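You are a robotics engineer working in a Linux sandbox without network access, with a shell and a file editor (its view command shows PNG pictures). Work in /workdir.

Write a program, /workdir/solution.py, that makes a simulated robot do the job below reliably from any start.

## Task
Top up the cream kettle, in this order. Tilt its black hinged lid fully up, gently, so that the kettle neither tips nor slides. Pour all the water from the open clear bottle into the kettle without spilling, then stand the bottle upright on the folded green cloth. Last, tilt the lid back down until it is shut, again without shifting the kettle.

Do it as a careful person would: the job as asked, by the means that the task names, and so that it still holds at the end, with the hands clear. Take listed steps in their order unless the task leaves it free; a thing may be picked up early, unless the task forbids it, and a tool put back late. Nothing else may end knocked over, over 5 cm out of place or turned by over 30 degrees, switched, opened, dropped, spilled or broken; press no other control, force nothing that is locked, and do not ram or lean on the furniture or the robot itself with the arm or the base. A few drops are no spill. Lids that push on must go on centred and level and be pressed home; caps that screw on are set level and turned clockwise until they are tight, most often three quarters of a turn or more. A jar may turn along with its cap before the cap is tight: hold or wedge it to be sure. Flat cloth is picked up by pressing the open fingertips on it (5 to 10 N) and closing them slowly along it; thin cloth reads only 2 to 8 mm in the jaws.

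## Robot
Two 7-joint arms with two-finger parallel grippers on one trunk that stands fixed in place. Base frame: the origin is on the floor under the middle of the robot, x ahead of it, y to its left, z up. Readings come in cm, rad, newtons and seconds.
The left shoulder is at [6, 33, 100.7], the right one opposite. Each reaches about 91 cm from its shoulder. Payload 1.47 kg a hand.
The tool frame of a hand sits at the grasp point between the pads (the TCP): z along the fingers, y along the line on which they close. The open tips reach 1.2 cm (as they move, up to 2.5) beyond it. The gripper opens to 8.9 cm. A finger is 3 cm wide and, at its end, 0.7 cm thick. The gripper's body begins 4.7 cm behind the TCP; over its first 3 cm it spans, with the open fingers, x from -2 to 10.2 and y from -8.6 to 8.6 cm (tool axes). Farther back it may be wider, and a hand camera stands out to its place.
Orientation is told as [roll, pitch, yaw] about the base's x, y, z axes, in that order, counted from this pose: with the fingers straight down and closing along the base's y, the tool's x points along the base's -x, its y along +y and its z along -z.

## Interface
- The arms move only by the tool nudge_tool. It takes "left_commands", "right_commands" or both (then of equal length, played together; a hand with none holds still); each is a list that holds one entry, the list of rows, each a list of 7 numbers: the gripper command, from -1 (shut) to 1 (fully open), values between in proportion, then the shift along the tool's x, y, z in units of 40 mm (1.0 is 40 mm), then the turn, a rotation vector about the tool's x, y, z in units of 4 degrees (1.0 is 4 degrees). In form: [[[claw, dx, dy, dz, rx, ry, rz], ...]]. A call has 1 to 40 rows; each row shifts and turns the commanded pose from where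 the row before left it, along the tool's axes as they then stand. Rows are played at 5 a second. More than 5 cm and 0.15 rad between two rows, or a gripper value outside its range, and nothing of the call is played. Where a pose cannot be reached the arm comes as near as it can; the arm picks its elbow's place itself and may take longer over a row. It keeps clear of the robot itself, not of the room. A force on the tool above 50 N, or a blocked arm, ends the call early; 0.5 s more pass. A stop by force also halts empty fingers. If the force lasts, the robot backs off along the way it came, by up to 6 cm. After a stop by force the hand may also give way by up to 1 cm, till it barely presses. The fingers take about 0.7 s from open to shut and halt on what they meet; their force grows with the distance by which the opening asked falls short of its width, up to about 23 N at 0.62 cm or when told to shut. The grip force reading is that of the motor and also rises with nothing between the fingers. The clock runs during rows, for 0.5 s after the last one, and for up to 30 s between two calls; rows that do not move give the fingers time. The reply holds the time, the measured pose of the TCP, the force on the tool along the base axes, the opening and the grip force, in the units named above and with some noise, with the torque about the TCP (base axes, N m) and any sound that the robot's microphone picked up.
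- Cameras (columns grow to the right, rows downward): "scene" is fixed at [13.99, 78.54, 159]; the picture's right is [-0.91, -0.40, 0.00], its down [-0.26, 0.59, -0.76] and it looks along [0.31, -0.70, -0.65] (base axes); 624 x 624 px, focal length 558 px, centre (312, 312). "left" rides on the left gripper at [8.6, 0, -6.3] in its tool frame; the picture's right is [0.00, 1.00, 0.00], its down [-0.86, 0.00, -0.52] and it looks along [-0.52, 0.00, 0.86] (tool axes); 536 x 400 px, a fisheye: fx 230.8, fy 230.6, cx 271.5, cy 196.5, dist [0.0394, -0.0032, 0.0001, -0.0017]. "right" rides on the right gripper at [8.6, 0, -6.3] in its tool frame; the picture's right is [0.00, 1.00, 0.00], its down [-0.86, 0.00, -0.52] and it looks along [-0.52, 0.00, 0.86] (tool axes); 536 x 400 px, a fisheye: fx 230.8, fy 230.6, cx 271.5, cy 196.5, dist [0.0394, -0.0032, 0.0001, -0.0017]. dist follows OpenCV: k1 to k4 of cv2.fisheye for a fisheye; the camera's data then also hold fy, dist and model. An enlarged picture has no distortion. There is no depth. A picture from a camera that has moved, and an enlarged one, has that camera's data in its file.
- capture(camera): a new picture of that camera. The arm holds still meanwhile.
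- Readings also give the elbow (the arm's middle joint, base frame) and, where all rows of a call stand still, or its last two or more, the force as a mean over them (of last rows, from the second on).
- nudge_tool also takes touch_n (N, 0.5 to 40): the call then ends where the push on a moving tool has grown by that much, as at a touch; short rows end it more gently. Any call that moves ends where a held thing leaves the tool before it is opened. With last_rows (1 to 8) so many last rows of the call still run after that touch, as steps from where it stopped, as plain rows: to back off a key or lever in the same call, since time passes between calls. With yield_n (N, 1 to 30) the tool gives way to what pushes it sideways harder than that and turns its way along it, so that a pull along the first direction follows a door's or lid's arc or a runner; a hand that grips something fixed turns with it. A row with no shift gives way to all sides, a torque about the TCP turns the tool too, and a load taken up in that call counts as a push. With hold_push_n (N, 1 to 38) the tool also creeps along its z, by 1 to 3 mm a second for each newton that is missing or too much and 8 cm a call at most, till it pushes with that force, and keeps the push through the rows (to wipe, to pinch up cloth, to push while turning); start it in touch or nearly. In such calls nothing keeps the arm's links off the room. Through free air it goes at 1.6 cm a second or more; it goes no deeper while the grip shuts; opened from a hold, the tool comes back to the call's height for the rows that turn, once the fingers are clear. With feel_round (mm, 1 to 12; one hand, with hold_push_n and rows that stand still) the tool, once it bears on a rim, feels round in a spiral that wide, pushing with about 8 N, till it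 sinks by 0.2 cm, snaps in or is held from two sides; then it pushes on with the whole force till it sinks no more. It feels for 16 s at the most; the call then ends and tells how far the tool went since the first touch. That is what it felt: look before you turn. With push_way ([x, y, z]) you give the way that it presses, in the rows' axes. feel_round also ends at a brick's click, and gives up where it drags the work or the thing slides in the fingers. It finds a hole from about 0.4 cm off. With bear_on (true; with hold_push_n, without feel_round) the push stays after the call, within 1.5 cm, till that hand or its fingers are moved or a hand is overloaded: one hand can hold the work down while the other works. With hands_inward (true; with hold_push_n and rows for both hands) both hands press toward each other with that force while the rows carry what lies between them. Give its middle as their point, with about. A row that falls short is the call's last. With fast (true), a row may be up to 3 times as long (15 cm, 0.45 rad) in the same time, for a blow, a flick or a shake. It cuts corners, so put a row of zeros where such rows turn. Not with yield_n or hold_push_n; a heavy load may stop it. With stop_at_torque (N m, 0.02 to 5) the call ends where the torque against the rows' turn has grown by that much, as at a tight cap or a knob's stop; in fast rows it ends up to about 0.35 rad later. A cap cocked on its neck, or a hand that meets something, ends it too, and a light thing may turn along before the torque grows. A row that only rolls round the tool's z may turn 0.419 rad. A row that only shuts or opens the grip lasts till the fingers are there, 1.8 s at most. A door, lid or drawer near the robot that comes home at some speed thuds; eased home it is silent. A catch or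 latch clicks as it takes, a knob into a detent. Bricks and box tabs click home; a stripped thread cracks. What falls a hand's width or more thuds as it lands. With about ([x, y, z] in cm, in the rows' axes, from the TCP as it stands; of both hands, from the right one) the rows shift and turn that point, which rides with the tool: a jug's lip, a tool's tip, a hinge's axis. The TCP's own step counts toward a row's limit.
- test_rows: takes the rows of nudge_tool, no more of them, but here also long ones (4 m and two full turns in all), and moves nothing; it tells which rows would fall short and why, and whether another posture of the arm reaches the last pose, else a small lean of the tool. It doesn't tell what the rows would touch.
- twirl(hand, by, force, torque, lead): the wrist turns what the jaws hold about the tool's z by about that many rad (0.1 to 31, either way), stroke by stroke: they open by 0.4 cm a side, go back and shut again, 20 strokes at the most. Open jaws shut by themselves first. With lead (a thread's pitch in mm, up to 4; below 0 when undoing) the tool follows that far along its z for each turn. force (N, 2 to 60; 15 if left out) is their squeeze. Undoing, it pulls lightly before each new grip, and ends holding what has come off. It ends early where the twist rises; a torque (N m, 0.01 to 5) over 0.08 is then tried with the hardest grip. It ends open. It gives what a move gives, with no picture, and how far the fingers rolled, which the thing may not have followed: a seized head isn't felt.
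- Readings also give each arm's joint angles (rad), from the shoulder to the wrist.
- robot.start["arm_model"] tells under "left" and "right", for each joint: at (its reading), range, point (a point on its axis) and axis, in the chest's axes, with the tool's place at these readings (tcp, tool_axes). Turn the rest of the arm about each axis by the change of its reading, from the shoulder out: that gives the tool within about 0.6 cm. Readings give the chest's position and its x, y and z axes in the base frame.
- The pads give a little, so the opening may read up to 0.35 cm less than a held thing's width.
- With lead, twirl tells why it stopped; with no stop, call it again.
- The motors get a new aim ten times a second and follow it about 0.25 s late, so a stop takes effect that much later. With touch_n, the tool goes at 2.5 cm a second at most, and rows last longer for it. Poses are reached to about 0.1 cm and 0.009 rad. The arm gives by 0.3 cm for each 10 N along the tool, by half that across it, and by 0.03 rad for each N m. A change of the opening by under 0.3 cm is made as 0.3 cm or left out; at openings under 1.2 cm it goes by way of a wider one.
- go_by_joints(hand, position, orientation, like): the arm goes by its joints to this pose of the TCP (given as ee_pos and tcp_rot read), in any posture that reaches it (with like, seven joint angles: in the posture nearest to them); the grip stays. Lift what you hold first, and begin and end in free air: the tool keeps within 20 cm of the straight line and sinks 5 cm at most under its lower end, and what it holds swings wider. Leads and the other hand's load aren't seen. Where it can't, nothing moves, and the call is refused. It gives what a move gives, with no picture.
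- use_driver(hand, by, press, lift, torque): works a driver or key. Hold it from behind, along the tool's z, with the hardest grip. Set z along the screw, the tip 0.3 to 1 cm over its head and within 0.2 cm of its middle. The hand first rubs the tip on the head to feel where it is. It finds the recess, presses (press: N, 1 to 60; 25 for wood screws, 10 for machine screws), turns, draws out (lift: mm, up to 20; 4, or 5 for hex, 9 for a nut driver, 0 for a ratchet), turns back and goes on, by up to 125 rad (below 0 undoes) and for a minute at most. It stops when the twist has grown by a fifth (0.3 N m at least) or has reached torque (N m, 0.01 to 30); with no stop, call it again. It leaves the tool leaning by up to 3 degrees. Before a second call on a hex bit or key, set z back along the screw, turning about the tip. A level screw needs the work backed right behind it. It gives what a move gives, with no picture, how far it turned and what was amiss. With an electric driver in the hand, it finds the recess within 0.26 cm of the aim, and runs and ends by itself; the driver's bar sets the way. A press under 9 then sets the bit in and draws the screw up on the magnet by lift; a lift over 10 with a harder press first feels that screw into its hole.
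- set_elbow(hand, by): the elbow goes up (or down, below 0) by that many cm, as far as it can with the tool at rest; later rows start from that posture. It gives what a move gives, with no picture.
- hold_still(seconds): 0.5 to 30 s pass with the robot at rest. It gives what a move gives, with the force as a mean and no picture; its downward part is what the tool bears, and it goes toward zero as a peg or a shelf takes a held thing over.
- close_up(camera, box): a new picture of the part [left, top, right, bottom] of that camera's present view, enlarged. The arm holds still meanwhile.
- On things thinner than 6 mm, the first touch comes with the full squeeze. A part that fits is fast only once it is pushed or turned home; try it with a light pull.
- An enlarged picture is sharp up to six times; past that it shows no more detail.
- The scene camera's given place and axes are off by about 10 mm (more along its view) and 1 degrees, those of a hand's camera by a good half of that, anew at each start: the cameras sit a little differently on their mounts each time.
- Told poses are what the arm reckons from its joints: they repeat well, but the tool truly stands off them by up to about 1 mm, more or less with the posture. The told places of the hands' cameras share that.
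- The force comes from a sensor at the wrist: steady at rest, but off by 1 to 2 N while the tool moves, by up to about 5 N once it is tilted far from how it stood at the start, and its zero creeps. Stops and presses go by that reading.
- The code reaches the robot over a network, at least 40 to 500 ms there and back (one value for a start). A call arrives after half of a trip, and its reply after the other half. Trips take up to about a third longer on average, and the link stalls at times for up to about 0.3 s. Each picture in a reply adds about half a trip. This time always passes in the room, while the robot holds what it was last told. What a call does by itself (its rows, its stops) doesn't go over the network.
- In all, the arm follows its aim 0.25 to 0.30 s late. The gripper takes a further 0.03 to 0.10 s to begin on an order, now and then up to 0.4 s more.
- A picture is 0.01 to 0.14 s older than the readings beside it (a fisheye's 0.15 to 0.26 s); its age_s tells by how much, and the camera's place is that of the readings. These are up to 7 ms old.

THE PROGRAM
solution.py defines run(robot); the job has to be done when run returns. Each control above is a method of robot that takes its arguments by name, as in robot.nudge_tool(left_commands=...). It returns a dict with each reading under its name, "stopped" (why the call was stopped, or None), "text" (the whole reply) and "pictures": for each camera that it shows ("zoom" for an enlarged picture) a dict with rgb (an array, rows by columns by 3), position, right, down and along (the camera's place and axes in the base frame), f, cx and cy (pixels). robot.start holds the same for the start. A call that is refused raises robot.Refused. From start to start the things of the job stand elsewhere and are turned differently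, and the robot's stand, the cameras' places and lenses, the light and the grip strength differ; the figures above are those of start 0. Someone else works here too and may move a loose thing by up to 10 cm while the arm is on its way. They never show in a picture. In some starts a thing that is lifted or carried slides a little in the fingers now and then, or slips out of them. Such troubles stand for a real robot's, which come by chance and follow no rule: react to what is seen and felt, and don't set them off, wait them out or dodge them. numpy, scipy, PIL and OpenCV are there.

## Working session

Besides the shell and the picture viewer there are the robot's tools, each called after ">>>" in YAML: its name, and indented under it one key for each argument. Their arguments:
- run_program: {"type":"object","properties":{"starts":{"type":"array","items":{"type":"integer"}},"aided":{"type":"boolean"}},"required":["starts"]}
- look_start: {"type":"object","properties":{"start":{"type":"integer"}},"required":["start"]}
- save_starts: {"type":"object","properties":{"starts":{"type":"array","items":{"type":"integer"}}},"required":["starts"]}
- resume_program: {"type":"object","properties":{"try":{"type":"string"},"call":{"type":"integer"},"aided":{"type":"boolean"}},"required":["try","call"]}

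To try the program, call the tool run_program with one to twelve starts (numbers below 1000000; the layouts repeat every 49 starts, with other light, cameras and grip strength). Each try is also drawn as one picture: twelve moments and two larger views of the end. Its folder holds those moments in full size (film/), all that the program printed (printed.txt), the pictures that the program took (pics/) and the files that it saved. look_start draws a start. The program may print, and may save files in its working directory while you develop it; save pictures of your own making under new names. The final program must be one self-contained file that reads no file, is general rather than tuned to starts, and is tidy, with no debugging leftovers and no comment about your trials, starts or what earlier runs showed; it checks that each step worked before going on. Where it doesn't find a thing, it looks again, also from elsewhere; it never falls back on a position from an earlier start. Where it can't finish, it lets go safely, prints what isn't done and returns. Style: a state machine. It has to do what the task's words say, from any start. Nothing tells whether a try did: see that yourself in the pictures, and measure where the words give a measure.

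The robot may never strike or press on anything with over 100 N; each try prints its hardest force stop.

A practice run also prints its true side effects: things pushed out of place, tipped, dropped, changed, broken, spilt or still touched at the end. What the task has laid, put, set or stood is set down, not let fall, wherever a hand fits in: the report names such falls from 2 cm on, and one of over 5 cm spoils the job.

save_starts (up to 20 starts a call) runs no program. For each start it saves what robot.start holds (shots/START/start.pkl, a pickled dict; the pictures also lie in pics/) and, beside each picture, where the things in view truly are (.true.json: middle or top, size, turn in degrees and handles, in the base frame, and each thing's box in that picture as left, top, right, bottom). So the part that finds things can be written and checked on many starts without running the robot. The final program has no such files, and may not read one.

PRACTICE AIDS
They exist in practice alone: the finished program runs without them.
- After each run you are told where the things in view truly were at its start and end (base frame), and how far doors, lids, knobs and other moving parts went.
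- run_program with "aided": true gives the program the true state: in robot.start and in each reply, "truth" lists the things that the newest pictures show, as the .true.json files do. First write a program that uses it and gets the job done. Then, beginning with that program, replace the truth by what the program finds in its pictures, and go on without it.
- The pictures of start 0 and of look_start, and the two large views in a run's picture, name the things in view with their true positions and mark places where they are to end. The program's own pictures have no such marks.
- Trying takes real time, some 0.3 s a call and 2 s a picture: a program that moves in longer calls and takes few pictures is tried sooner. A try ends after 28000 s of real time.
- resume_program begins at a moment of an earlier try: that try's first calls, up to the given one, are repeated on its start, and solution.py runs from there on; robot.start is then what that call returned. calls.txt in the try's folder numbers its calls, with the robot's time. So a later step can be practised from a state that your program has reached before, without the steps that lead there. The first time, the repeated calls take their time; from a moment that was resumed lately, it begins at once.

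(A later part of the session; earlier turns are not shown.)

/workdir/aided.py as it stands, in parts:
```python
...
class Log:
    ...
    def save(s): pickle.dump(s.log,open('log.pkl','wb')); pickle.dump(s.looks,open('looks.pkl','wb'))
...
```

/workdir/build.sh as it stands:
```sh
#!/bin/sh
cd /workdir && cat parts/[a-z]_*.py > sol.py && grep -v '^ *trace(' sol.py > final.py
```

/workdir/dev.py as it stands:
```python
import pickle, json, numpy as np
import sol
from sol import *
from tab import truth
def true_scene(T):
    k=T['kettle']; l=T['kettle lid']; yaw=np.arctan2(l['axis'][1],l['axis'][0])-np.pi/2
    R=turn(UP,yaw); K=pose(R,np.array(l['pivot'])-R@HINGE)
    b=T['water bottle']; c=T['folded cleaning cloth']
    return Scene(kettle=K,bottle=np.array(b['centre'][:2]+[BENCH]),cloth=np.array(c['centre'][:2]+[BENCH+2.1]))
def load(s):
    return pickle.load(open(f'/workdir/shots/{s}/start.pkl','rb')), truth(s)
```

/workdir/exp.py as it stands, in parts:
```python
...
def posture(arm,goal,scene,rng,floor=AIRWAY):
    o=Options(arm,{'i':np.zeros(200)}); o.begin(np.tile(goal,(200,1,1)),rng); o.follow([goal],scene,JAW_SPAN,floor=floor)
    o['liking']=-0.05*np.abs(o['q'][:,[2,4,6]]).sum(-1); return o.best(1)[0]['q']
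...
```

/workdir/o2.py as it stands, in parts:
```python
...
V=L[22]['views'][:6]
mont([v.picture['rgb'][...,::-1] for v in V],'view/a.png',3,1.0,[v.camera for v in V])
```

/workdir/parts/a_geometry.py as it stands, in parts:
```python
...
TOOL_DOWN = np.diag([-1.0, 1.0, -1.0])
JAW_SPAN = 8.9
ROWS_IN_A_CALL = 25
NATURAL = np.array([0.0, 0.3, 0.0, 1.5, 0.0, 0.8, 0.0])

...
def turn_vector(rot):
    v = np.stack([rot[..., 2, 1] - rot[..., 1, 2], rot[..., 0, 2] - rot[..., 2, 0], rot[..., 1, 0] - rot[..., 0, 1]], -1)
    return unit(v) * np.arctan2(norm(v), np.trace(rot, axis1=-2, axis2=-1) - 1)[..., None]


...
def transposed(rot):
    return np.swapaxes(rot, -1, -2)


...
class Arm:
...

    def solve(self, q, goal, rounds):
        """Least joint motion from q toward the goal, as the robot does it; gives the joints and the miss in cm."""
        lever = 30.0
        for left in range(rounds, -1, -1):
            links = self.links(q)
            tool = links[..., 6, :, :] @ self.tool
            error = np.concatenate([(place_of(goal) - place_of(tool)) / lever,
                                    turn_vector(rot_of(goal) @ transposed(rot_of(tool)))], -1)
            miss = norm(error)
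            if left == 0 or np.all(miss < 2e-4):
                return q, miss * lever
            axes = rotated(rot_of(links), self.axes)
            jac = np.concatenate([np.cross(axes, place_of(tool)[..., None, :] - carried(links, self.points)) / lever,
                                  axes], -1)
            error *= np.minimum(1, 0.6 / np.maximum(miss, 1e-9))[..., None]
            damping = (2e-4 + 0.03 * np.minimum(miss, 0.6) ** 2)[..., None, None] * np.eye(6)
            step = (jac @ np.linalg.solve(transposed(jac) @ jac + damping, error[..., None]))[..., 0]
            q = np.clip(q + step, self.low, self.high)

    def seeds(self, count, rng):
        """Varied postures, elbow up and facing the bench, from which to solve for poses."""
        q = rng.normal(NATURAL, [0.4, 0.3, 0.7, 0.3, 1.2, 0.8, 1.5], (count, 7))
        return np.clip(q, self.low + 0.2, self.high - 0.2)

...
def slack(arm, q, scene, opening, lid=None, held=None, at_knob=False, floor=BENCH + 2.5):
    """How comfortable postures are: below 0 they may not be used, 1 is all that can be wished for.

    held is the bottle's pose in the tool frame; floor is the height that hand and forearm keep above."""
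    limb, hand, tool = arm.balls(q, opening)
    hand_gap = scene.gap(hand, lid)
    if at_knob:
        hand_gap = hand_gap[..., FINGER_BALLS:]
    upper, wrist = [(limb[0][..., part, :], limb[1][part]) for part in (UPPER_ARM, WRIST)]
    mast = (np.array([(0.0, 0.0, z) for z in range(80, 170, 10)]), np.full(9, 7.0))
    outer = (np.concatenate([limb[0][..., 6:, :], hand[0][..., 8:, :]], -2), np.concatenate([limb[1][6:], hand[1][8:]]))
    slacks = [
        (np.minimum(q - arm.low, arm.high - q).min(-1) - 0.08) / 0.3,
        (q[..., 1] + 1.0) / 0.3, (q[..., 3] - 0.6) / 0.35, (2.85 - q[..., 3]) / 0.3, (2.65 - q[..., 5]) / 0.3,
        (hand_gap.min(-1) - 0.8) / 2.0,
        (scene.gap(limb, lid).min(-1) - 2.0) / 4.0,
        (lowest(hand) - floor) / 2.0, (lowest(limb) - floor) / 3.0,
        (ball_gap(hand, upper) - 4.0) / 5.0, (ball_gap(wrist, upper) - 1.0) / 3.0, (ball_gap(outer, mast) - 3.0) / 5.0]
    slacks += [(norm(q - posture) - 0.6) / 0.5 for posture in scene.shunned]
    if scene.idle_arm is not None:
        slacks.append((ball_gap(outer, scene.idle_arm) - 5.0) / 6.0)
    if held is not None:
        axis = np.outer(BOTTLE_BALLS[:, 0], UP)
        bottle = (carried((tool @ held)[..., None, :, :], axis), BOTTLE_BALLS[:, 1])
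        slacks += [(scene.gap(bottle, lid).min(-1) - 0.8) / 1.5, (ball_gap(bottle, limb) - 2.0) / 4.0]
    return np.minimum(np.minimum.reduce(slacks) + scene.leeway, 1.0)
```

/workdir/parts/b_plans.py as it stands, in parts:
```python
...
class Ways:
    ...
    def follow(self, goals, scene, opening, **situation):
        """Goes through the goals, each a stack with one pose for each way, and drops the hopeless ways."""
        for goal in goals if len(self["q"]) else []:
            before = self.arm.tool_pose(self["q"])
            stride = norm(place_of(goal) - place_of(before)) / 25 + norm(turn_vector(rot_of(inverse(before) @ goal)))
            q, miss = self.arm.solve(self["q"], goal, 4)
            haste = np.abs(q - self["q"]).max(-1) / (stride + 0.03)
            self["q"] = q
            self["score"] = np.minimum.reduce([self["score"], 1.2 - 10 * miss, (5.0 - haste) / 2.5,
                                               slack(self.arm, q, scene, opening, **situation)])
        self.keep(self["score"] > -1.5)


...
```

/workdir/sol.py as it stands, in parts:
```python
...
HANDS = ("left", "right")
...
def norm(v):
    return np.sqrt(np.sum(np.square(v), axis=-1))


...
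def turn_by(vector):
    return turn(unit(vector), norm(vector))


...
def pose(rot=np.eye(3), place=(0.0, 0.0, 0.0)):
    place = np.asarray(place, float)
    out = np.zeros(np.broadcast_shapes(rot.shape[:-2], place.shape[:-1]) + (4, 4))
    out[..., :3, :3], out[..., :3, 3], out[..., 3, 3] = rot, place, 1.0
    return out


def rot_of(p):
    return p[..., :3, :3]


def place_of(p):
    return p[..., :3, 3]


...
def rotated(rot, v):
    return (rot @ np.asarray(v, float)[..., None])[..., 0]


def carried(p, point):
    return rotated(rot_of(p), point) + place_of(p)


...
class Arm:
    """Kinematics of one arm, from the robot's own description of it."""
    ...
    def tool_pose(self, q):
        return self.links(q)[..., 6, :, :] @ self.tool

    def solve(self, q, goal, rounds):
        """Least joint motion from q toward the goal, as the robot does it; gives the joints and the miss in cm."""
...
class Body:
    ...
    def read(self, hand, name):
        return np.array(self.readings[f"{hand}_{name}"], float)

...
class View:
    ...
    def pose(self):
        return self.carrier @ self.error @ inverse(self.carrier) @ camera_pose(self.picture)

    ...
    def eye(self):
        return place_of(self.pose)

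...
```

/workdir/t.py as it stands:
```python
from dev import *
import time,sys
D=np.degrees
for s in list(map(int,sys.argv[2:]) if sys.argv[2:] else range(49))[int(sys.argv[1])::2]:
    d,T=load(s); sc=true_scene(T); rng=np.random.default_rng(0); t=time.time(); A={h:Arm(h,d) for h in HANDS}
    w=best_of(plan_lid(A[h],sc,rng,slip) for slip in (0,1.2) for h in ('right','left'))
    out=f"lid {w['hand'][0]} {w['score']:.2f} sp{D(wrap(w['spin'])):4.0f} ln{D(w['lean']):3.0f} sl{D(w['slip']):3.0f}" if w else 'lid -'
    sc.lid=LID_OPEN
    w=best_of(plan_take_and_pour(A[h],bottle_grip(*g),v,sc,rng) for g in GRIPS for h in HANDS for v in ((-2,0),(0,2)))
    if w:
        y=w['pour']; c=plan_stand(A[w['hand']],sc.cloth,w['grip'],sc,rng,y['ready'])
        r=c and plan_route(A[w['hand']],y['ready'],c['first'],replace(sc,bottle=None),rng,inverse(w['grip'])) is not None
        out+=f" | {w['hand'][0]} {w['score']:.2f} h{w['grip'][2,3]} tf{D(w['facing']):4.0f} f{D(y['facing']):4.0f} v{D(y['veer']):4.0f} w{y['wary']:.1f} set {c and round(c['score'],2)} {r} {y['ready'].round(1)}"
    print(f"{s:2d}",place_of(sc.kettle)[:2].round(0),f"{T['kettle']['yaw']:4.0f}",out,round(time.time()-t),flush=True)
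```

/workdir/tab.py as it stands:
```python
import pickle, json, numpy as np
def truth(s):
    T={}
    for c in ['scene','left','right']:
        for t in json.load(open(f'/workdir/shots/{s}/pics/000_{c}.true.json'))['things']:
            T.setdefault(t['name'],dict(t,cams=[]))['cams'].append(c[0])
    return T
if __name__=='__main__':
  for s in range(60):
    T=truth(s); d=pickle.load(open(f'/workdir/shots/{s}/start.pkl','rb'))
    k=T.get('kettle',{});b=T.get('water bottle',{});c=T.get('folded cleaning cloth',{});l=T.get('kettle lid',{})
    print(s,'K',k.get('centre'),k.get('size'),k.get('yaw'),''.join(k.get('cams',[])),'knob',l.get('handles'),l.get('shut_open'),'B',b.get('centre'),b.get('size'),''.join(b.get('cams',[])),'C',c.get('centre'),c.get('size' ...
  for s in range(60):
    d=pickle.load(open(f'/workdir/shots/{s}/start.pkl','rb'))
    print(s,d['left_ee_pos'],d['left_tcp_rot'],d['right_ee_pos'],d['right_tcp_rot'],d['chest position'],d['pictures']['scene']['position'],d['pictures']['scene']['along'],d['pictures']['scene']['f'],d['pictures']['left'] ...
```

```bash
cd /workdir && cat > sg.py <<'EOF'
from dev import *
import glob
np.set_printoptions(suppress=True,precision=2,linewidth=200)
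def jac(arm,q):
    links=arm.links(q); tool=links[...,6,:,:]@arm.tool; axes=rotated(rot_of(links),arm.axes)
    return np.concatenate([np.cross(axes,place_of(tool)[...,None,:]-carried(links,arm.points))/30,axes],-1)
def sig(arm,q): return np.linalg.svd(jac(arm,q),compute_uv=False)[...,-1]
if __name__=='__main__':
  R=[];H=[]
  for f in sorted(glob.glob('/workdir/runs/0[23]*/log.pkl')):
    d=f.split('/')[-2]
    if d[:3] not in('024','026','028','030'): continue
    st,_=load(int(d[9:])%49); A={h:Arm(h,st) for h in HANDS}; L=pickle.load(open(f,'rb')); prev=None
    for n,k,r in L:
        if 'left_joint angles' not in r: continue
        if prev and n=='nudge_tool' and not r['stopped']:
            h='left' if 'left_commands' in k else 'right'; arm=A[h]; q0=q=np.array(prev[h+'_joint angles']); P=arm.tool_pose(q); s=[sig(arm,q)]
            for row in k[h+'_commands'][0]:
                P=P@pose(turn_by(np.radians(4*np.array(row[4:]))),4*np.array(row[1:4])); q,m=arm.solve(q,P,3); s.append(sig(arm,q))
            q1=np.array(r[h+'_joint angles'])
            if norm(q-q0)>0.05: R.append((min(s),norm(q1-q)/norm(q-q0),norm(q1-q),d,r['time_s'],q0))
        if n=='go_by_joints':
            h=k['hand']; q=np.array(k['like']); H.append((sig(A[h],q),np.abs(q-r[h+'_joint angles']).max(),d,q))
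        prev=r
  a=np.array([r[:3] for r in R]); b=np.array([h[:2] for h in H])
  for lo,hi in zip([0,.1,.15,.2,.25,.3,.35,.4],[.1,.15,.2,.25,.3,.35,.4,2]):
    m=(a[:,0]>=lo)&(a[:,0]<hi); n=(b[:,0]>=lo)&(b[:,0]<hi)
    print(lo,m.sum(),m.any() and np.percentile(a[m,1],[50,90,100]),m.any() and a[m,2].max().round(2),'| hops',n.sum(),n.any() and np.percentile(b[n,1],[50,90,100]))
  for r in sorted(R,key=lambda r:-r[2])[:12]: print(np.array(r[:3]),*r[3:])
  for r in sorted(H,key=lambda r:-r[1])[:25]: print(np.array(r[:2]),*r[2:])
  arm=Arm('right',load(35)[0]); print(sig(arm,np.linspace([-1.92,0.98,1.59,2.29,-1.57,-0.62,0.9],[-1.01,0.83,1.45,1.64,-0.94,1.08,0.29],8)))
EOF
OMP_NUM_THREADS=1 python sg.py
```

```text
0 24 [0.05 0.14 0.26] 0.14 | hops 40 [0.04 0.12 0.3 ]
0.1 63 [0.04 0.1  0.23] 0.09 | hops 68 [0.04 0.09 0.19]
0.15 174 [0.04 0.13 0.66] 0.12 | hops 141 [0.02 0.09 0.27]
0.2 236 [0.04 0.12 0.7 ] 0.13 | hops 225 [0.02 0.08 0.34]
0.25 365 [0.05 0.12 0.63] 0.14 | hops 282 [0.02 0.1  0.53]
0.3 459 [0.04 0.1  1.4 ] 0.09 | hops 872 [0.02 0.06 0.53]
0.35 270 [0.04 0.11 0.66] 0.13 | hops 1247 [0.01 0.03 0.52]
0.4 313 [0.05 0.11 1.67] 0.15 | hops 326 [0.02 0.08 1.77]
[0.46 0.72 0.15] 026_start10 216.1 [ 0.98  0.1   0.14  2.13 -1.29  1.53  2.24]
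[0.05 0.09 0.14] 024_start21 304.3 [ 0.74  0.78 -0.01  1.06  1.07 -0.02 -1.06]
[0.29 0.14 0.14] 028_start15 303.9 [-0.76  1.49  1.36  2.05  0.11 -0.53 -1.58]
[0.01 0.04 0.13] 028_start18 95.2 [-0.01 -0.08  0.21  2.21  0.29 -0.07 -0.26]
[0.22 0.19 0.13] 024_start4 278.6 [-0.48  0.15  0.01  2.03 -1.37 -0.83  0.99]
[0.06 0.09 0.13] 024_start22 334.0 [-0.06  1.03  0.58  1.02 -0.97  0.01 -0.14]
[0.37 0.27 0.13] 028_start25 206.2 [ 0.21 -0.08  0.51  2.05 -1.56  0.81  1.9 ]
[0.44 0.5  0.12] 028_start29 192.6 [ 0.66  0.1   0.3   2.14 -1.64  1.1   2.19]
[0.41 0.34 0.12] 024_start2 191.0 [ 0.96  0.12  0.17  1.84 -1.52  1.02  1.87]
[0.2  0.38 0.12] 024_start3 290.5 [ 0.7   1.21  0.78  1.11 -0.32 -0.47  0.54]
[0.19 0.66 0.12] 028_start25 121.8 [-1.52  0.01  1.22  2.25  1.23  1.23 -2.17]
[0.45 0.31 0.11] 026_start7 379.9 [-2.03  1.38  2.07  2.27  0.06  1.02 -2.66]
[0.45 1.77] 024_start1 [-1.84  1.4   1.96  2.35  0.03  0.28 -1.19]
[0.44 1.74] 024_start1 [-1.8   1.34  1.96  2.29  0.02  0.33 -1.18]
[0.45 1.73] 024_start1 [-1.88  1.46  1.95  2.42  0.05  0.24 -1.21]
[0.44 1.72] 024_start1 [-1.76  1.27  1.96  2.22 -0.    0.37 -1.16]
[0.44 1.62] 030_start84 [-1.85  1.27  1.98  2.34  0.22  0.38 -1.4 ]
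[0.45 0.98] 028_start24 [-1.79  1.28  2.03  2.45  0.12  0.17  0.56]
[0.44 0.55] 028_start24 [-1.6   1.19  1.96  2.29  0.21  0.38  0.58]
[0.3  0.53] 028_start16 [-1.46  1.03  1.62  1.5   0.3   1.12  1.02]
[0.31 0.53] 028_start16 [-1.52  1.04  1.67  1.58  0.33  1.08  0.94]
[0.33 0.52] 028_start16 [-1.57  1.06  1.71  1.65  0.35  1.05  0.85]
[0.34 0.52] 028_start16 [-1.63  1.08  1.76  1.73  0.37  1.01  0.76]
[0.36 0.52] 028_start16 [-1.68  1.1   1.81  1.8   0.39  0.98  0.68]
[0.37 0.51] 028_start16 [-1.74  1.12  1.85  1.88  0.41  0.94  0.59]
[0.39 0.5 ] 028_start16 [-1.79  1.14  1.9   1.95  0.43  0.91  0.5 ]
[0.37 0.48] 026_start7 [-2.63  1.34  2.18  1.69 -0.14  1.61 -0.91]
[0.45 0.4 ] 026_start13 [-2.11  1.42  1.96  2.38 -0.34  0.62 -0.87]
[0.41 0.35] 026_start13 [-2.48  1.26  1.86  2.06  0.25  0.91 -1.26]
[0.41 0.34] 028_start24 [-1.4   1.1   1.88  2.12  0.29  0.59  0.61]
[0.25 0.34] 026_start13 [-1.02 -0.02 -0.08  1.2   0.41  1.52 -0.91]
[0.45 0.32] 028_start16 [-2.14  1.34  2.04  2.38  0.21  0.57  0.47]
[0.43 0.31] 026_start7 [-2.41  1.43  2.12  2.05 -0.19  1.25 -0.91]
[0.3 0.3] 028_start24 [-0.81  0.81  1.65  1.63  0.55  1.22  0.69]
[0.08 0.3 ] 030_start80 [ 0.6   0.36  0.07  1.63  0.8  -0.23 -0.76]
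[0.32 0.29] 026_start7 [-2.57  1.05  2.06  1.46 -0.03  1.91 -0.87]
[0.09 0.29] 028_start23 [-0.68  0.04  1.03  2.16 -0.81 -0.41  0.44]
[0.16 0.07 0.07 0.16 0.26 0.34 0.36 0.33]
```

```bash
cd /workdir && cat > sg2.py <<'EOF'
from sg import *
H=[]
for f in sorted(glob.glob('/workdir/runs/0[23]*/log.pkl')):
    d=f.split('/')[-2]
    if d[:3] not in('024','026','028','030'): continue
    st,_=load(int(d[9:])%49); A={h:Arm(h,st) for h in HANDS}
    for n,k,r in pickle.load(open(f,'rb')):
        if n=='go_by_joints':
            h=k['hand']; q=np.array(k['like']); a=np.array(r[h+'_joint angles']); e=carried(A[h].links(q)[3],A[h].points[3])
            H.append([np.abs(q-a).max(),*q,*e,h=='left',*(a-q)])
H=np.array(H); np.save('hops.npy',H)
import cv2
im=np.full((700,1500,3),255,np.uint8)
for k,(i,j) in enumerate(((2,3),(1,2),(8,10))):
    x,y=H[:,i],H[:,j]
    for o in np.argsort(H[:,0]):
        c=(200,200,200) if H[o,0]<.15 else (0,180,0) if H[o,0]<.3 else (255,0,0) if H[o,0]<.6 else (0,0,255)
        cv2.circle(im,(int(500*k+20+460*(x[o]-x.min())/np.ptp(x)),int(660-620*(y[o]-y.min())/np.ptp(y))),3,c,-1)
    cv2.putText(im,f'x col{i} {x.min():.1f}..{x.max():.1f} y col{j} {y.min():.1f}..{y.max():.1f}',(500*k+10,20),0,.55,(0,0,0),1)
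cv2.imwrite('view/a.png',im)
m=(H[:,2]>0.9)&(H[:,3]>1.4); print(m.sum(),np.percentile(H[m,0],[10,25,50,75,90])); print(H[m][np.argsort(H[m,0])][::3,:12])
EOF
OMP_NUM_THREADS=1 python sg2.py
```

```text
63 [0.01 0.04 0.11 0.38 0.54]
[[  0.    -2.05   0.98   1.96   2.11   0.34   0.97   0.34  -0.35 -55.92 118.62   0.  ]
 [  0.01  -2.14   1.26   1.94   2.16  -0.64   0.55  -0.44  -4.58  58.69 111.44   1.  ]
 [  0.01  -1.86   1.42   1.94   2.35  -0.38   0.61  -0.85   2.52  61.88 106.93   1.  ]
 [  0.02  -2.12   0.96   1.84   1.75  -0.51   0.56  -0.49  -1.79  55.51 118.58   1.  ]
 [  0.03  -1.88   1.12   2.09   2.24  -0.02   0.85  -0.92   2.72  58.39 115.87   1.  ]
 [  0.03  -1.5    1.19   1.83   2.11  -0.26   0.44  -0.9   12.86  59.28 112.88   1.  ]
 [  0.04  -0.76   1.02   2.12   1.44  -0.74   0.82  -0.23  26.06 -45.91 118.5    0.  ]
 [  0.04  -1.41   1.01   1.58   1.43   0.28   1.16   1.11  15.22 -56.57 116.4    0.  ]
 [  0.06  -0.49   1.06   1.48   0.98  -0.51   1.15  -0.81  31.22 -40.47 114.61   0.  ]
 [  0.07  -1.91   1.34   1.91   2.3   -0.32   0.55  -0.89   1.27  61.16 109.1    1.  ]
 [  0.1   -0.25   0.9    1.62   1.65   1.06  -0.71  -1.86  29.39 -33.68 119.07   0.  ]
 [  0.12  -1.82   1.12   1.95   1.69   0.09   1.33  -2.09   4.44 -58.98 115.16   0.  ]
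 [  0.19  -1.55   1.25   1.78   2.06  -0.98   0.29  -0.22  11.76  60.39 110.87   1.  ]
 [  0.21  -2.     1.17   2.04   2.28   0.26   0.72   0.33  -0.58 -58.59 114.44   0.  ]
 [  0.29  -2.57   1.05   2.06   1.46  -0.03   1.91  -0.87 -11.85  49.92 117.45   1.  ]
 [  0.34  -1.4    1.1    1.88   2.12   0.29   0.59   0.61  15.2  -57.13 115.54   0.  ]
 [  0.48  -2.63   1.34   2.18   1.69  -0.14   1.61  -0.91 -16.2   50.25 110.45   1.  ]
 [  0.52  -1.68   1.1    1.81   1.8    0.39   0.98   0.68   8.26 -58.98 115.08   0.  ]
 [  0.53  -1.52   1.04   1.67   1.58   0.33   1.08   0.94  12.58 -57.77 115.88   0.  ]
 [  0.98  -1.79   1.28   2.03   2.45   0.12   0.17   0.56   4.51 -60.81 111.26   0.  ]
 [  1.73  -1.88   1.46   1.95   2.42   0.05   0.24  -1.21   1.9  -62.04 105.75   0.  ]]
```

View /workdir/view/a.png

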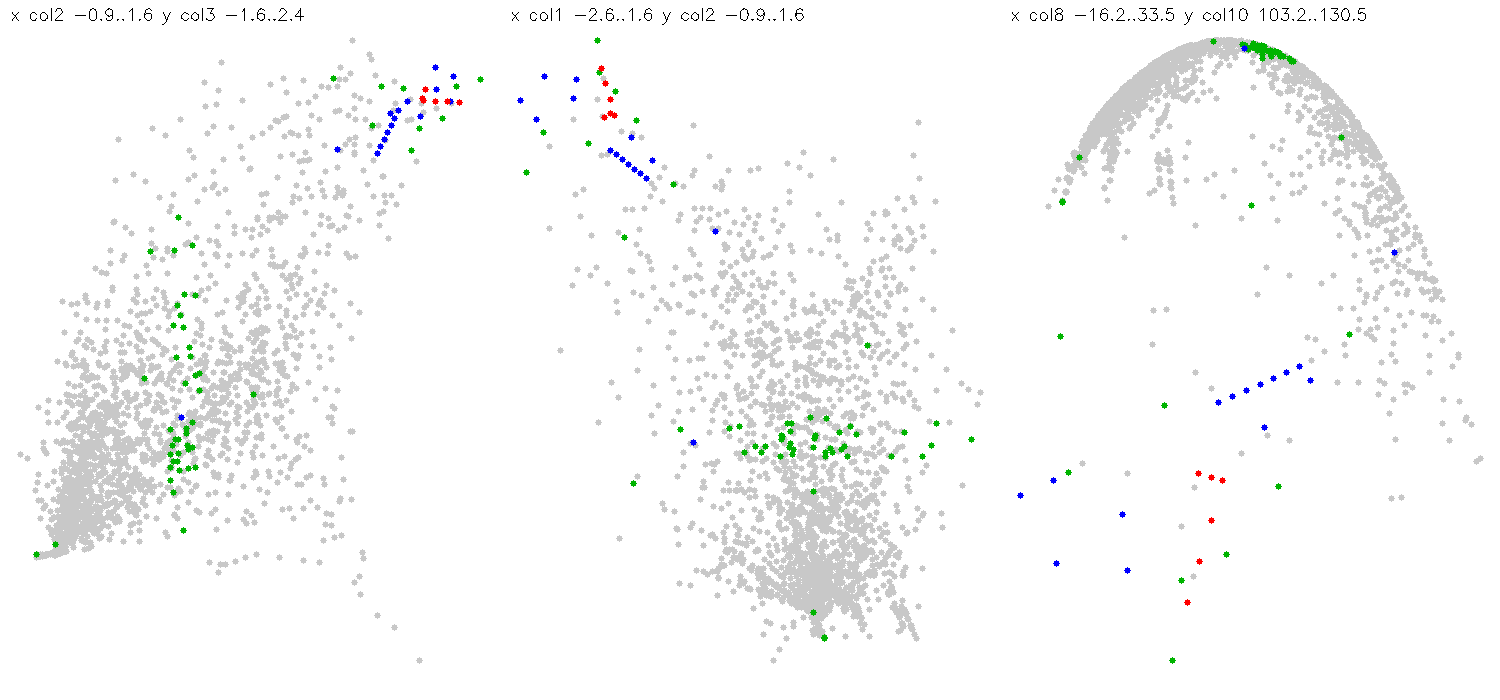

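```bash
cd /workdir && python - <<'EOF'
p='parts/a_geometry.py'; s=open(p).read()
s=s.replace('''JAW_SPAN = 8.9
''','''JAW_SPAN = 8.9
LEVER = 30.0
''')
old=s[s.index("    def solve(self, q, goal, rounds):"):s.index("    def seeds(self")]
new='''    def rates(self, links):
        """How each joint shifts the tool, in units of LEVER, and how it turns it."""
        axes, tcp = rotated(rot_of(links), self.axes), place_of(links[..., 6:, :, :] @ self.tool)
        return np.concatenate([np.cross(axes, tcp - carried(links, self.points)) / LEVER, axes], -1)

    def agility(self, q):
        """How readily the tool goes in its hardest direction; 0 in a singular posture."""
        rates = self.rates(self.links(q))
        return np.sqrt(np.abs(np.linalg.eigvalsh(transposed(rates) @ rates)[..., 0]))

    def solve(self, q, goal, rounds):
        """Least joint motion from q toward the goal, as the robot does it; gives the joints and the miss in cm."""
        for left in range(rounds, -1, -1):
            links = self.links(q)
            tool = links[..., 6, :, :] @ self.tool
            error = np.concatenate([(place_of(goal) - place_of(tool)) / LEVER,
                                    turn_vector(rot_of(goal) @ transposed(rot_of(tool)))], -1)
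            miss = norm(error)
            if left == 0 or np.all(miss < 2e-4):
                return q, miss * LEVER
            rates = self.rates(links)
            error *= np.minimum(1, 0.6 / np.maximum(miss, 1e-9))[..., None]
            damping = (2e-4 + 0.03 * np.minimum(miss, 0.6) ** 2)[..., None, None] * np.eye(6)
            step = (rates @ np.linalg.solve(transposed(rates) @ rates + damping, error[..., None]))[..., 0]
            q = np.clip(q + step, self.low, self.high)

'''
s=s.replace(old,new)
s=s.replace('''    slacks = [
        (np.minimum(q - arm.low''','''    elbow_flung_out = np.minimum(q[..., 1] - 0.7, -1.0 - q[..., 0])
    slacks = [
        np.maximum(1.0 - 2.0 * elbow_flung_out, 0.3),
        (np.minimum(q - arm.low''')
open(p,'w').write(s)
p='parts/b_plans.py'; s=open(p).read()
s=s.replace('''(5.0 - haste) / 2.5,
''','''(5.0 - haste) / 2.5,
                                               0.3 + 3.5 * self.arm.agility(q),
''')
open(p,'w').write(s)
EOF
./build.sh; (OMP_NUM_THREADS=1 python t.py 0 > t0.txt &  OMP_NUM_THREADS=1 python t.py 1 > t1.txt; wait); sort -n t0.txt t1.txt | cut -c1-170
```

```text
 0 [ 69. -17.]  116 lid r 1.00 sp 134 ln 23 sl  0 | r 0.96 h9.3 tf -27 f  34 v  84 w0.1 set 1.0 True [-0.   0.6 -0.4  1.4 -1.4 -1.   1.3] 9
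 1 [ 68. -26.] -133 lid r 1.00 sp   1 ln 19 sl  0 | l 1.00 h9.3 tf  40 f -17 v -92 w0.5 set 1.0 True [ 0.3  0.6  0.6  1.2 -1.8  0.5  1.5] 4
 2 [ 71. -33.]  163 lid r 1.00 sp 147 ln-21 sl  0 | r 0.79 h9.3 tf -15 f -65 v -25 w1.0 set None None [ 0.5  0.8  0.2  0.9 -1.5  1.7  1.7] 4
 3 [ 58. -34.]   69 lid r 1.00 sp 118 ln 26 sl  0 | l 0.78 h9.3 tf  14 f -59 v  96 w0.6 set 1.0 True [ 1.1  0.8 -0.1  1.  -0.3 -0.   0.4] 4
 4 [ 60. -23.]   56 lid r 1.00 sp 107 ln 55 sl  0 | l 0.88 h9.3 tf  23 f -50 v  90 w0.3 set 1.0 True [ 1.3  0.5 -0.3  1.6  0.3 -0.3 -0.1] 5
 5 [ 63. -28.]  -92 lid r 1.00 sp-170 ln 23 sl  0 | l 1.00 h9.3 tf  43 f   4 v -86 w0.0 set 1.0 True [ 0.7  0.5  0.3  1.4 -1.6  1.1  1.8] 5
 6 [ 70. -44.]   29 lid r 0.71 sp  83 ln 71 sl  0 | r 1.00 h9.3 tf  51 f  51 v -83 w0.0 set 1.0 True [-1.7 -0.1  1.1  2.1  1.5  1.4 -2. ] 4
 7 [ 57. -26.] -172 lid r 1.00 sp -83 ln-52 sl  0 | l 1.00 h9.3 tf -54 f -67 v -90 w0.3 set 1.0 True [ 0.1  0.9  0.9  1.2  0.4  0.2 -1.1] 4
 8 [ 69. -36.] -110 lid r 1.00 sp-141 ln 23 sl  0 | r 1.00 h9.3 tf -19 f-105 v  91 w0.4 set 1.0 True [ 1.1  1.3 -1.8  1.2  0.1  1.8  1.3] 12
 9 [ 68. -26.]   89 lid r 1.00 sp 110 ln 26 sl  0 | r 1.00 h9.3 tf -10 f  96 v -90 w0.1 set 1.0 True [-0.8  0.4  0.5  1.6  1.   1.8 -2. ] 5
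10 [67. -8.]  -72 lid r 1.00 sp-133 ln 23 sl  0 | l 1.00 h9.3 tf  46 f  28 v -86 w0.0 set 1.0 True [ 0.7  0.2  0.2  1.7 -1.4  1.3  1.9] 3
11 [69. -1.]  -73 lid r 1.00 sp-114 ln 24 sl  0 | l 1.00 h9.3 tf  51 f  29 v -89 w0.0 set 1.0 True [ 0.5  0.1  0.3  1.9 -1.5  1.2  1.9] 5
12 [ 72. -33.]  150 lid r 1.00 sp   3 ln 19 sl  0 | r 0.96 h9.3 tf -13 f   5 v 106 w1.0 set 1.0 True [-1.1  0.5  1.1  1.8 -0.3 -0.2 -0.2] 5
13 [ 56. -28.] -148 lid r 0.96 sp -78 ln-21 sl  0 | l 1.00 h9.3 tf   9 f -67 v -90 w0.2 set 1.0 True [ 0.1  0.9  1.   1.2  0.1  0.2 -0.9] 5
14 [ 80. -20.]  168 lid r 0.96 sp-100 ln-66 sl  0 | r 0.89 h7.5 tf  65 f  36 v  88 w1.0 set 1.0 True [-0.5  0.9  0.9  1.   0.3  0.5 -1.1] 8
15 [67. -8.] -171 lid r 0.98 sp 144 ln-24 sl  0 | l 1.00 h9.3 tf -58 f -49 v -96 w0.7 set 1.0 True [-0.4  0.9  1.2  1.4 -0.2  0.1 -0.7] 3
16 [ 65. -36.]  176 lid r 1.00 sp -96 ln-55 sl  0 | r 1.00 h9.3 tf -35 f -76 v -10 w0.6 set 1.0 True [ 0.9  0.6 -0.6  1.2 -0.9  1.7  1.8] 4
17 [ 60. -35.]  -68 lid r 1.00 sp-113 ln 34 sl  0 | l 1.00 h9.3 tf  46 f -30 v -80 w0.0 set 1.0 False [ 0.2  0.7  0.9  1.3 -2.   0.6  1.5] 5
18 [ 75. -23.]  -54 lid r 1.00 sp -87 ln 56 sl  0 | l 0.96 h9.3 tf  33 f  -6 v -81 w0.0 set 1.0 True [ 1.1  0.7 -0.8  1.3 -1.   0.2  1.5] 3
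19 [ 61. -38.]  -97 lid r 1.00 sp-172 ln 23 sl  0 | l 1.00 h9.3 tf   6 f -23 v -84 w0.1 set 1.0 True [ 0.6  0.7  0.4  1.2 -1.7  0.5  1.6] 4
20 [ 61. -27.]  -81 lid r 1.00 sp-154 ln 23 sl  0 | l 1.00 h9.3 tf  48 f   7 v -90 w0.2 set 1.0 True [ 0.7  0.4  0.3  1.5 -1.6  1.1  1.8] 4
21 [ 75. -18.]  176 lid r 0.77 sp  19 ln 19 sl  0 | r 0.88 h9.3 tf  51 f  68 v  21 w1.0 set None None [-0.4  0.6  0.2  1.1  1.2  1.4 -1.7] 6
22 [77. -5.]  163 lid r 1.00 sp  85 ln 54 sl  0 | l 0.49 h6.0 tf -17 f -43 v -91 w0.8 set 1.0 True [-0.2  1.1  1.2  0.8 -0.7  0.5 -0.4] 30
23 [ 76. -20.] -137 lid r 1.00 sp -26 ln 22 sl  0 | l 1.00 h9.3 tf  15 f -16 v -96 w0.6 set 1.0 True [ 0.2  0.9  0.7  1.  -1.7  0.4  1.3] 3
24 [ 70. -22.]  177 lid r 1.00 sp -95 ln-57 sl  0 | r 0.93 h9.3 tf -27 f -56 v -23 w1.0 set 1.0 True [ 0.8  0.7 -0.2  0.9 -1.2  1.6  1.7] 6
25 [ 56. -27.]  -20 lid r 1.00 sp-103 ln 66 sl  0 | l 1.00 h9.3 tf  11 f  -5 v -87 w0.0 set 1.0 True [ 0.7  0.2  0.3  1.7 -1.6  0.9  1.9] 3
26 [75. -7.] -109 lid r 0.91 sp -37 ln 24 sl  0 | l 1.00 h9.3 tf  10 f -50 v -81 w0.0 set 1.0 True [-0.3  1.   1.2  1.2 -0.1  0.2 -0.9] 4
27 [ 64. -36.]   40 lid r 1.00 sp 120 ln 66 sl  0 | l 0.97 h9.3 tf  35 f -69 v  90 w0.5 set 1.0 True [ 0.7  0.9  0.5  1.  -0.1  0.  -0.3] 3
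28 [ 55. -25.]  -54 lid r 1.00 sp-127 ln 33 sl  0 | l 1.00 h9.3 tf  20 f  -0 v -82 w0.0 set 1.0 True [ 0.6  0.2  0.5  1.8 -1.6  1.1  1.9] 3
29 [ 64. -29.]  131 lid r 1.00 sp 138 ln 23 sl  0 | r 1.00 h9.3 tf  -9 f  73 v  -2 w0.4 set 1.0 True [-0.9  0.4  0.4  1.5  1.1  1.7 -1.9] 5
30 [ 66. -20.]  173 lid r 1.00 sp -81 ln-57 sl  0 | r 0.97 h9.3 tf  -3 f  89 v   0 w0.1 set 1.0 True [-1.   1.   1.3  1.1  0.3  1.5 -1.5] 7
31 [ 64. -28.] -172 lid r 1.00 sp  92 ln-48 sl  0 | r 1.00 h9.3 tf -31 f -73 v  -6 w0.4 set 0.49 True [ 1.1  0.8 -0.8  1.1 -0.8  1.7  1.7] 5
32 [ 60. -19.]   37 lid l 1.00 sp 122 ln 54 sl  0 | l 1.00 h9.3 tf  35 f  25 v -89 w0.7 set 1.0 True [ 0.5  0.5  0.8  1.5 -1.6  1.7  1.9] 3
33 [ 79. -19.]  -99 lid r 1.00 sp-102 ln 31 sl  0 | l 1.00 h9.3 tf  19 f   3 v -89 w0.1 set 1.0 True [ 1.2  0.9 -1.   1.2 -0.4  0.3  1.2] 3
34 [ 66. -29.]  124 lid r 1.00 sp 136 ln 23 sl  0 | r 1.00 h9.3 tf  68 f  73 v  -0 w0.6 set 1.0 True [-0.6  0.4 -0.   1.4  1.2  1.8 -1.9] 4
35 [ 68. -31.] -139 lid r 1.00 sp  -1 ln 19 sl  0 | l 1.00 h9.3 tf   8 f -35 v -88 w0.1 set 1.0 True [ 0.7  0.9 -0.1  1.  -0.1 -0.   0.2] 4
36 [ 73. -26.]  136 lid r 1.00 sp  25 ln 22 sl  0 | r 1.00 h9.3 tf  -3 f  15 v  95 w0.7 set 1.0 True [ 0.3  0.8 -1.1  1.3 -1.1 -1.   1.6] 4
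37 [ 68. -24.] -100 lid r 1.00 sp-137 ln 24 sl  0 | l 1.00 h9.3 tf  11 f   1 v -89 w0.1 set 1.0 True [ 0.5  0.5  0.4  1.4 -1.7  0.9  1.7] 4
38 [ 61. -22.]  -26 lid r 1.00 sp-102 ln 65 sl  0 | l 1.00 h9.3 tf   6 f -10 v -85 w0.0 set 1.0 True [ 0.9  0.2 -0.1  1.7 -1.7  0.5  1.9] 3
39 [ 57. -34.]  -49 lid r 1.00 sp-105 ln 47 sl  0 | l 1.00 h9.3 tf   2 f -23 v -81 w0.0 set 1.0 True [ 0.7  0.4  0.2  1.5 -1.7  0.5  1.8] 3
40 [ 68. -36.]  -12 lid r 0.07 sp-168 ln 39 sl 56 | l 0.88 h9.3 tf   7 f -19 v -91 w0.4 set 1.0 True [ 0.3  1.3  1.6  0.9 -2.4  1.   1.2] 2
41 [ 59. -30.]   34 lid r 1.00 sp  88 ln 65 sl  0 | l 0.90 h9.3 tf  28 f  20 v -93 w1.0 set 1.0 True [ 0.6  1.1  1.5  1.1 -2.4  2.   1.5] 3
42 [ 67. -16.]  -63 lid r 1.00 sp-115 ln 32 sl  0 | l 1.00 h9.3 tf  53 f  28 v -89 w0.1 set 1.0 True [ 1.   0.4 -0.1  1.5 -1.3  1.3  1.8] 3
43 [ 48. -15.]   20 lid l 1.00 sp 143 ln 62 sl  0 | l 1.00 h9.3 tf  16 f -11 v -60 w0.0 set 1.0 True [ 0.5 -0.4  0.4  2.3 -1.6  0.6  1.9] 4
44 [ 65. -22.]  -86 lid r 1.00 sp-158 ln 23 sl  0 | l 1.00 h9.3 tf  20 f  12 v -88 w0.0 set 1.0 True [ 0.5  0.4  0.5  1.5 -1.6  1.2  1.8] 3
45 [ 60. -28.] -109 lid r 1.00 sp-167 ln 23 sl  0 | l 1.00 h9.3 tf   8 f -11 v -86 w0.1 set 1.0 True [ 0.5  0.4  0.4  1.6 -1.7  0.7  1.8] 4
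46 [ 72. -19.]  -60 lid r 1.00 sp-143 ln 65 sl  0 | l 1.00 h9.3 tf  19 f  15 v -90 w0.2 set 1.0 True [ 1.   0.5 -0.3  1.3 -1.3  0.9  1.7] 3
47 [ 77. -25.]  163 lid r 0.95 sp  22 ln 22 sl  0 | r 1.00 h7.5 tf  60 f  23 v  98 w0.6 set 0.56 True [-0.8  0.7  1.   1.5  0.3  0.1 -1. ] 8
48 [ 67. -25.]  -91 lid r 1.00 sp-156 ln 23 sl  0 | l 1.00 h9.3 tf  -1 f  12 v -89 w0.0 set 1.0 True [ 0.6  0.6  0.5  1.3 -1.7  1.3  1.8] 4
```

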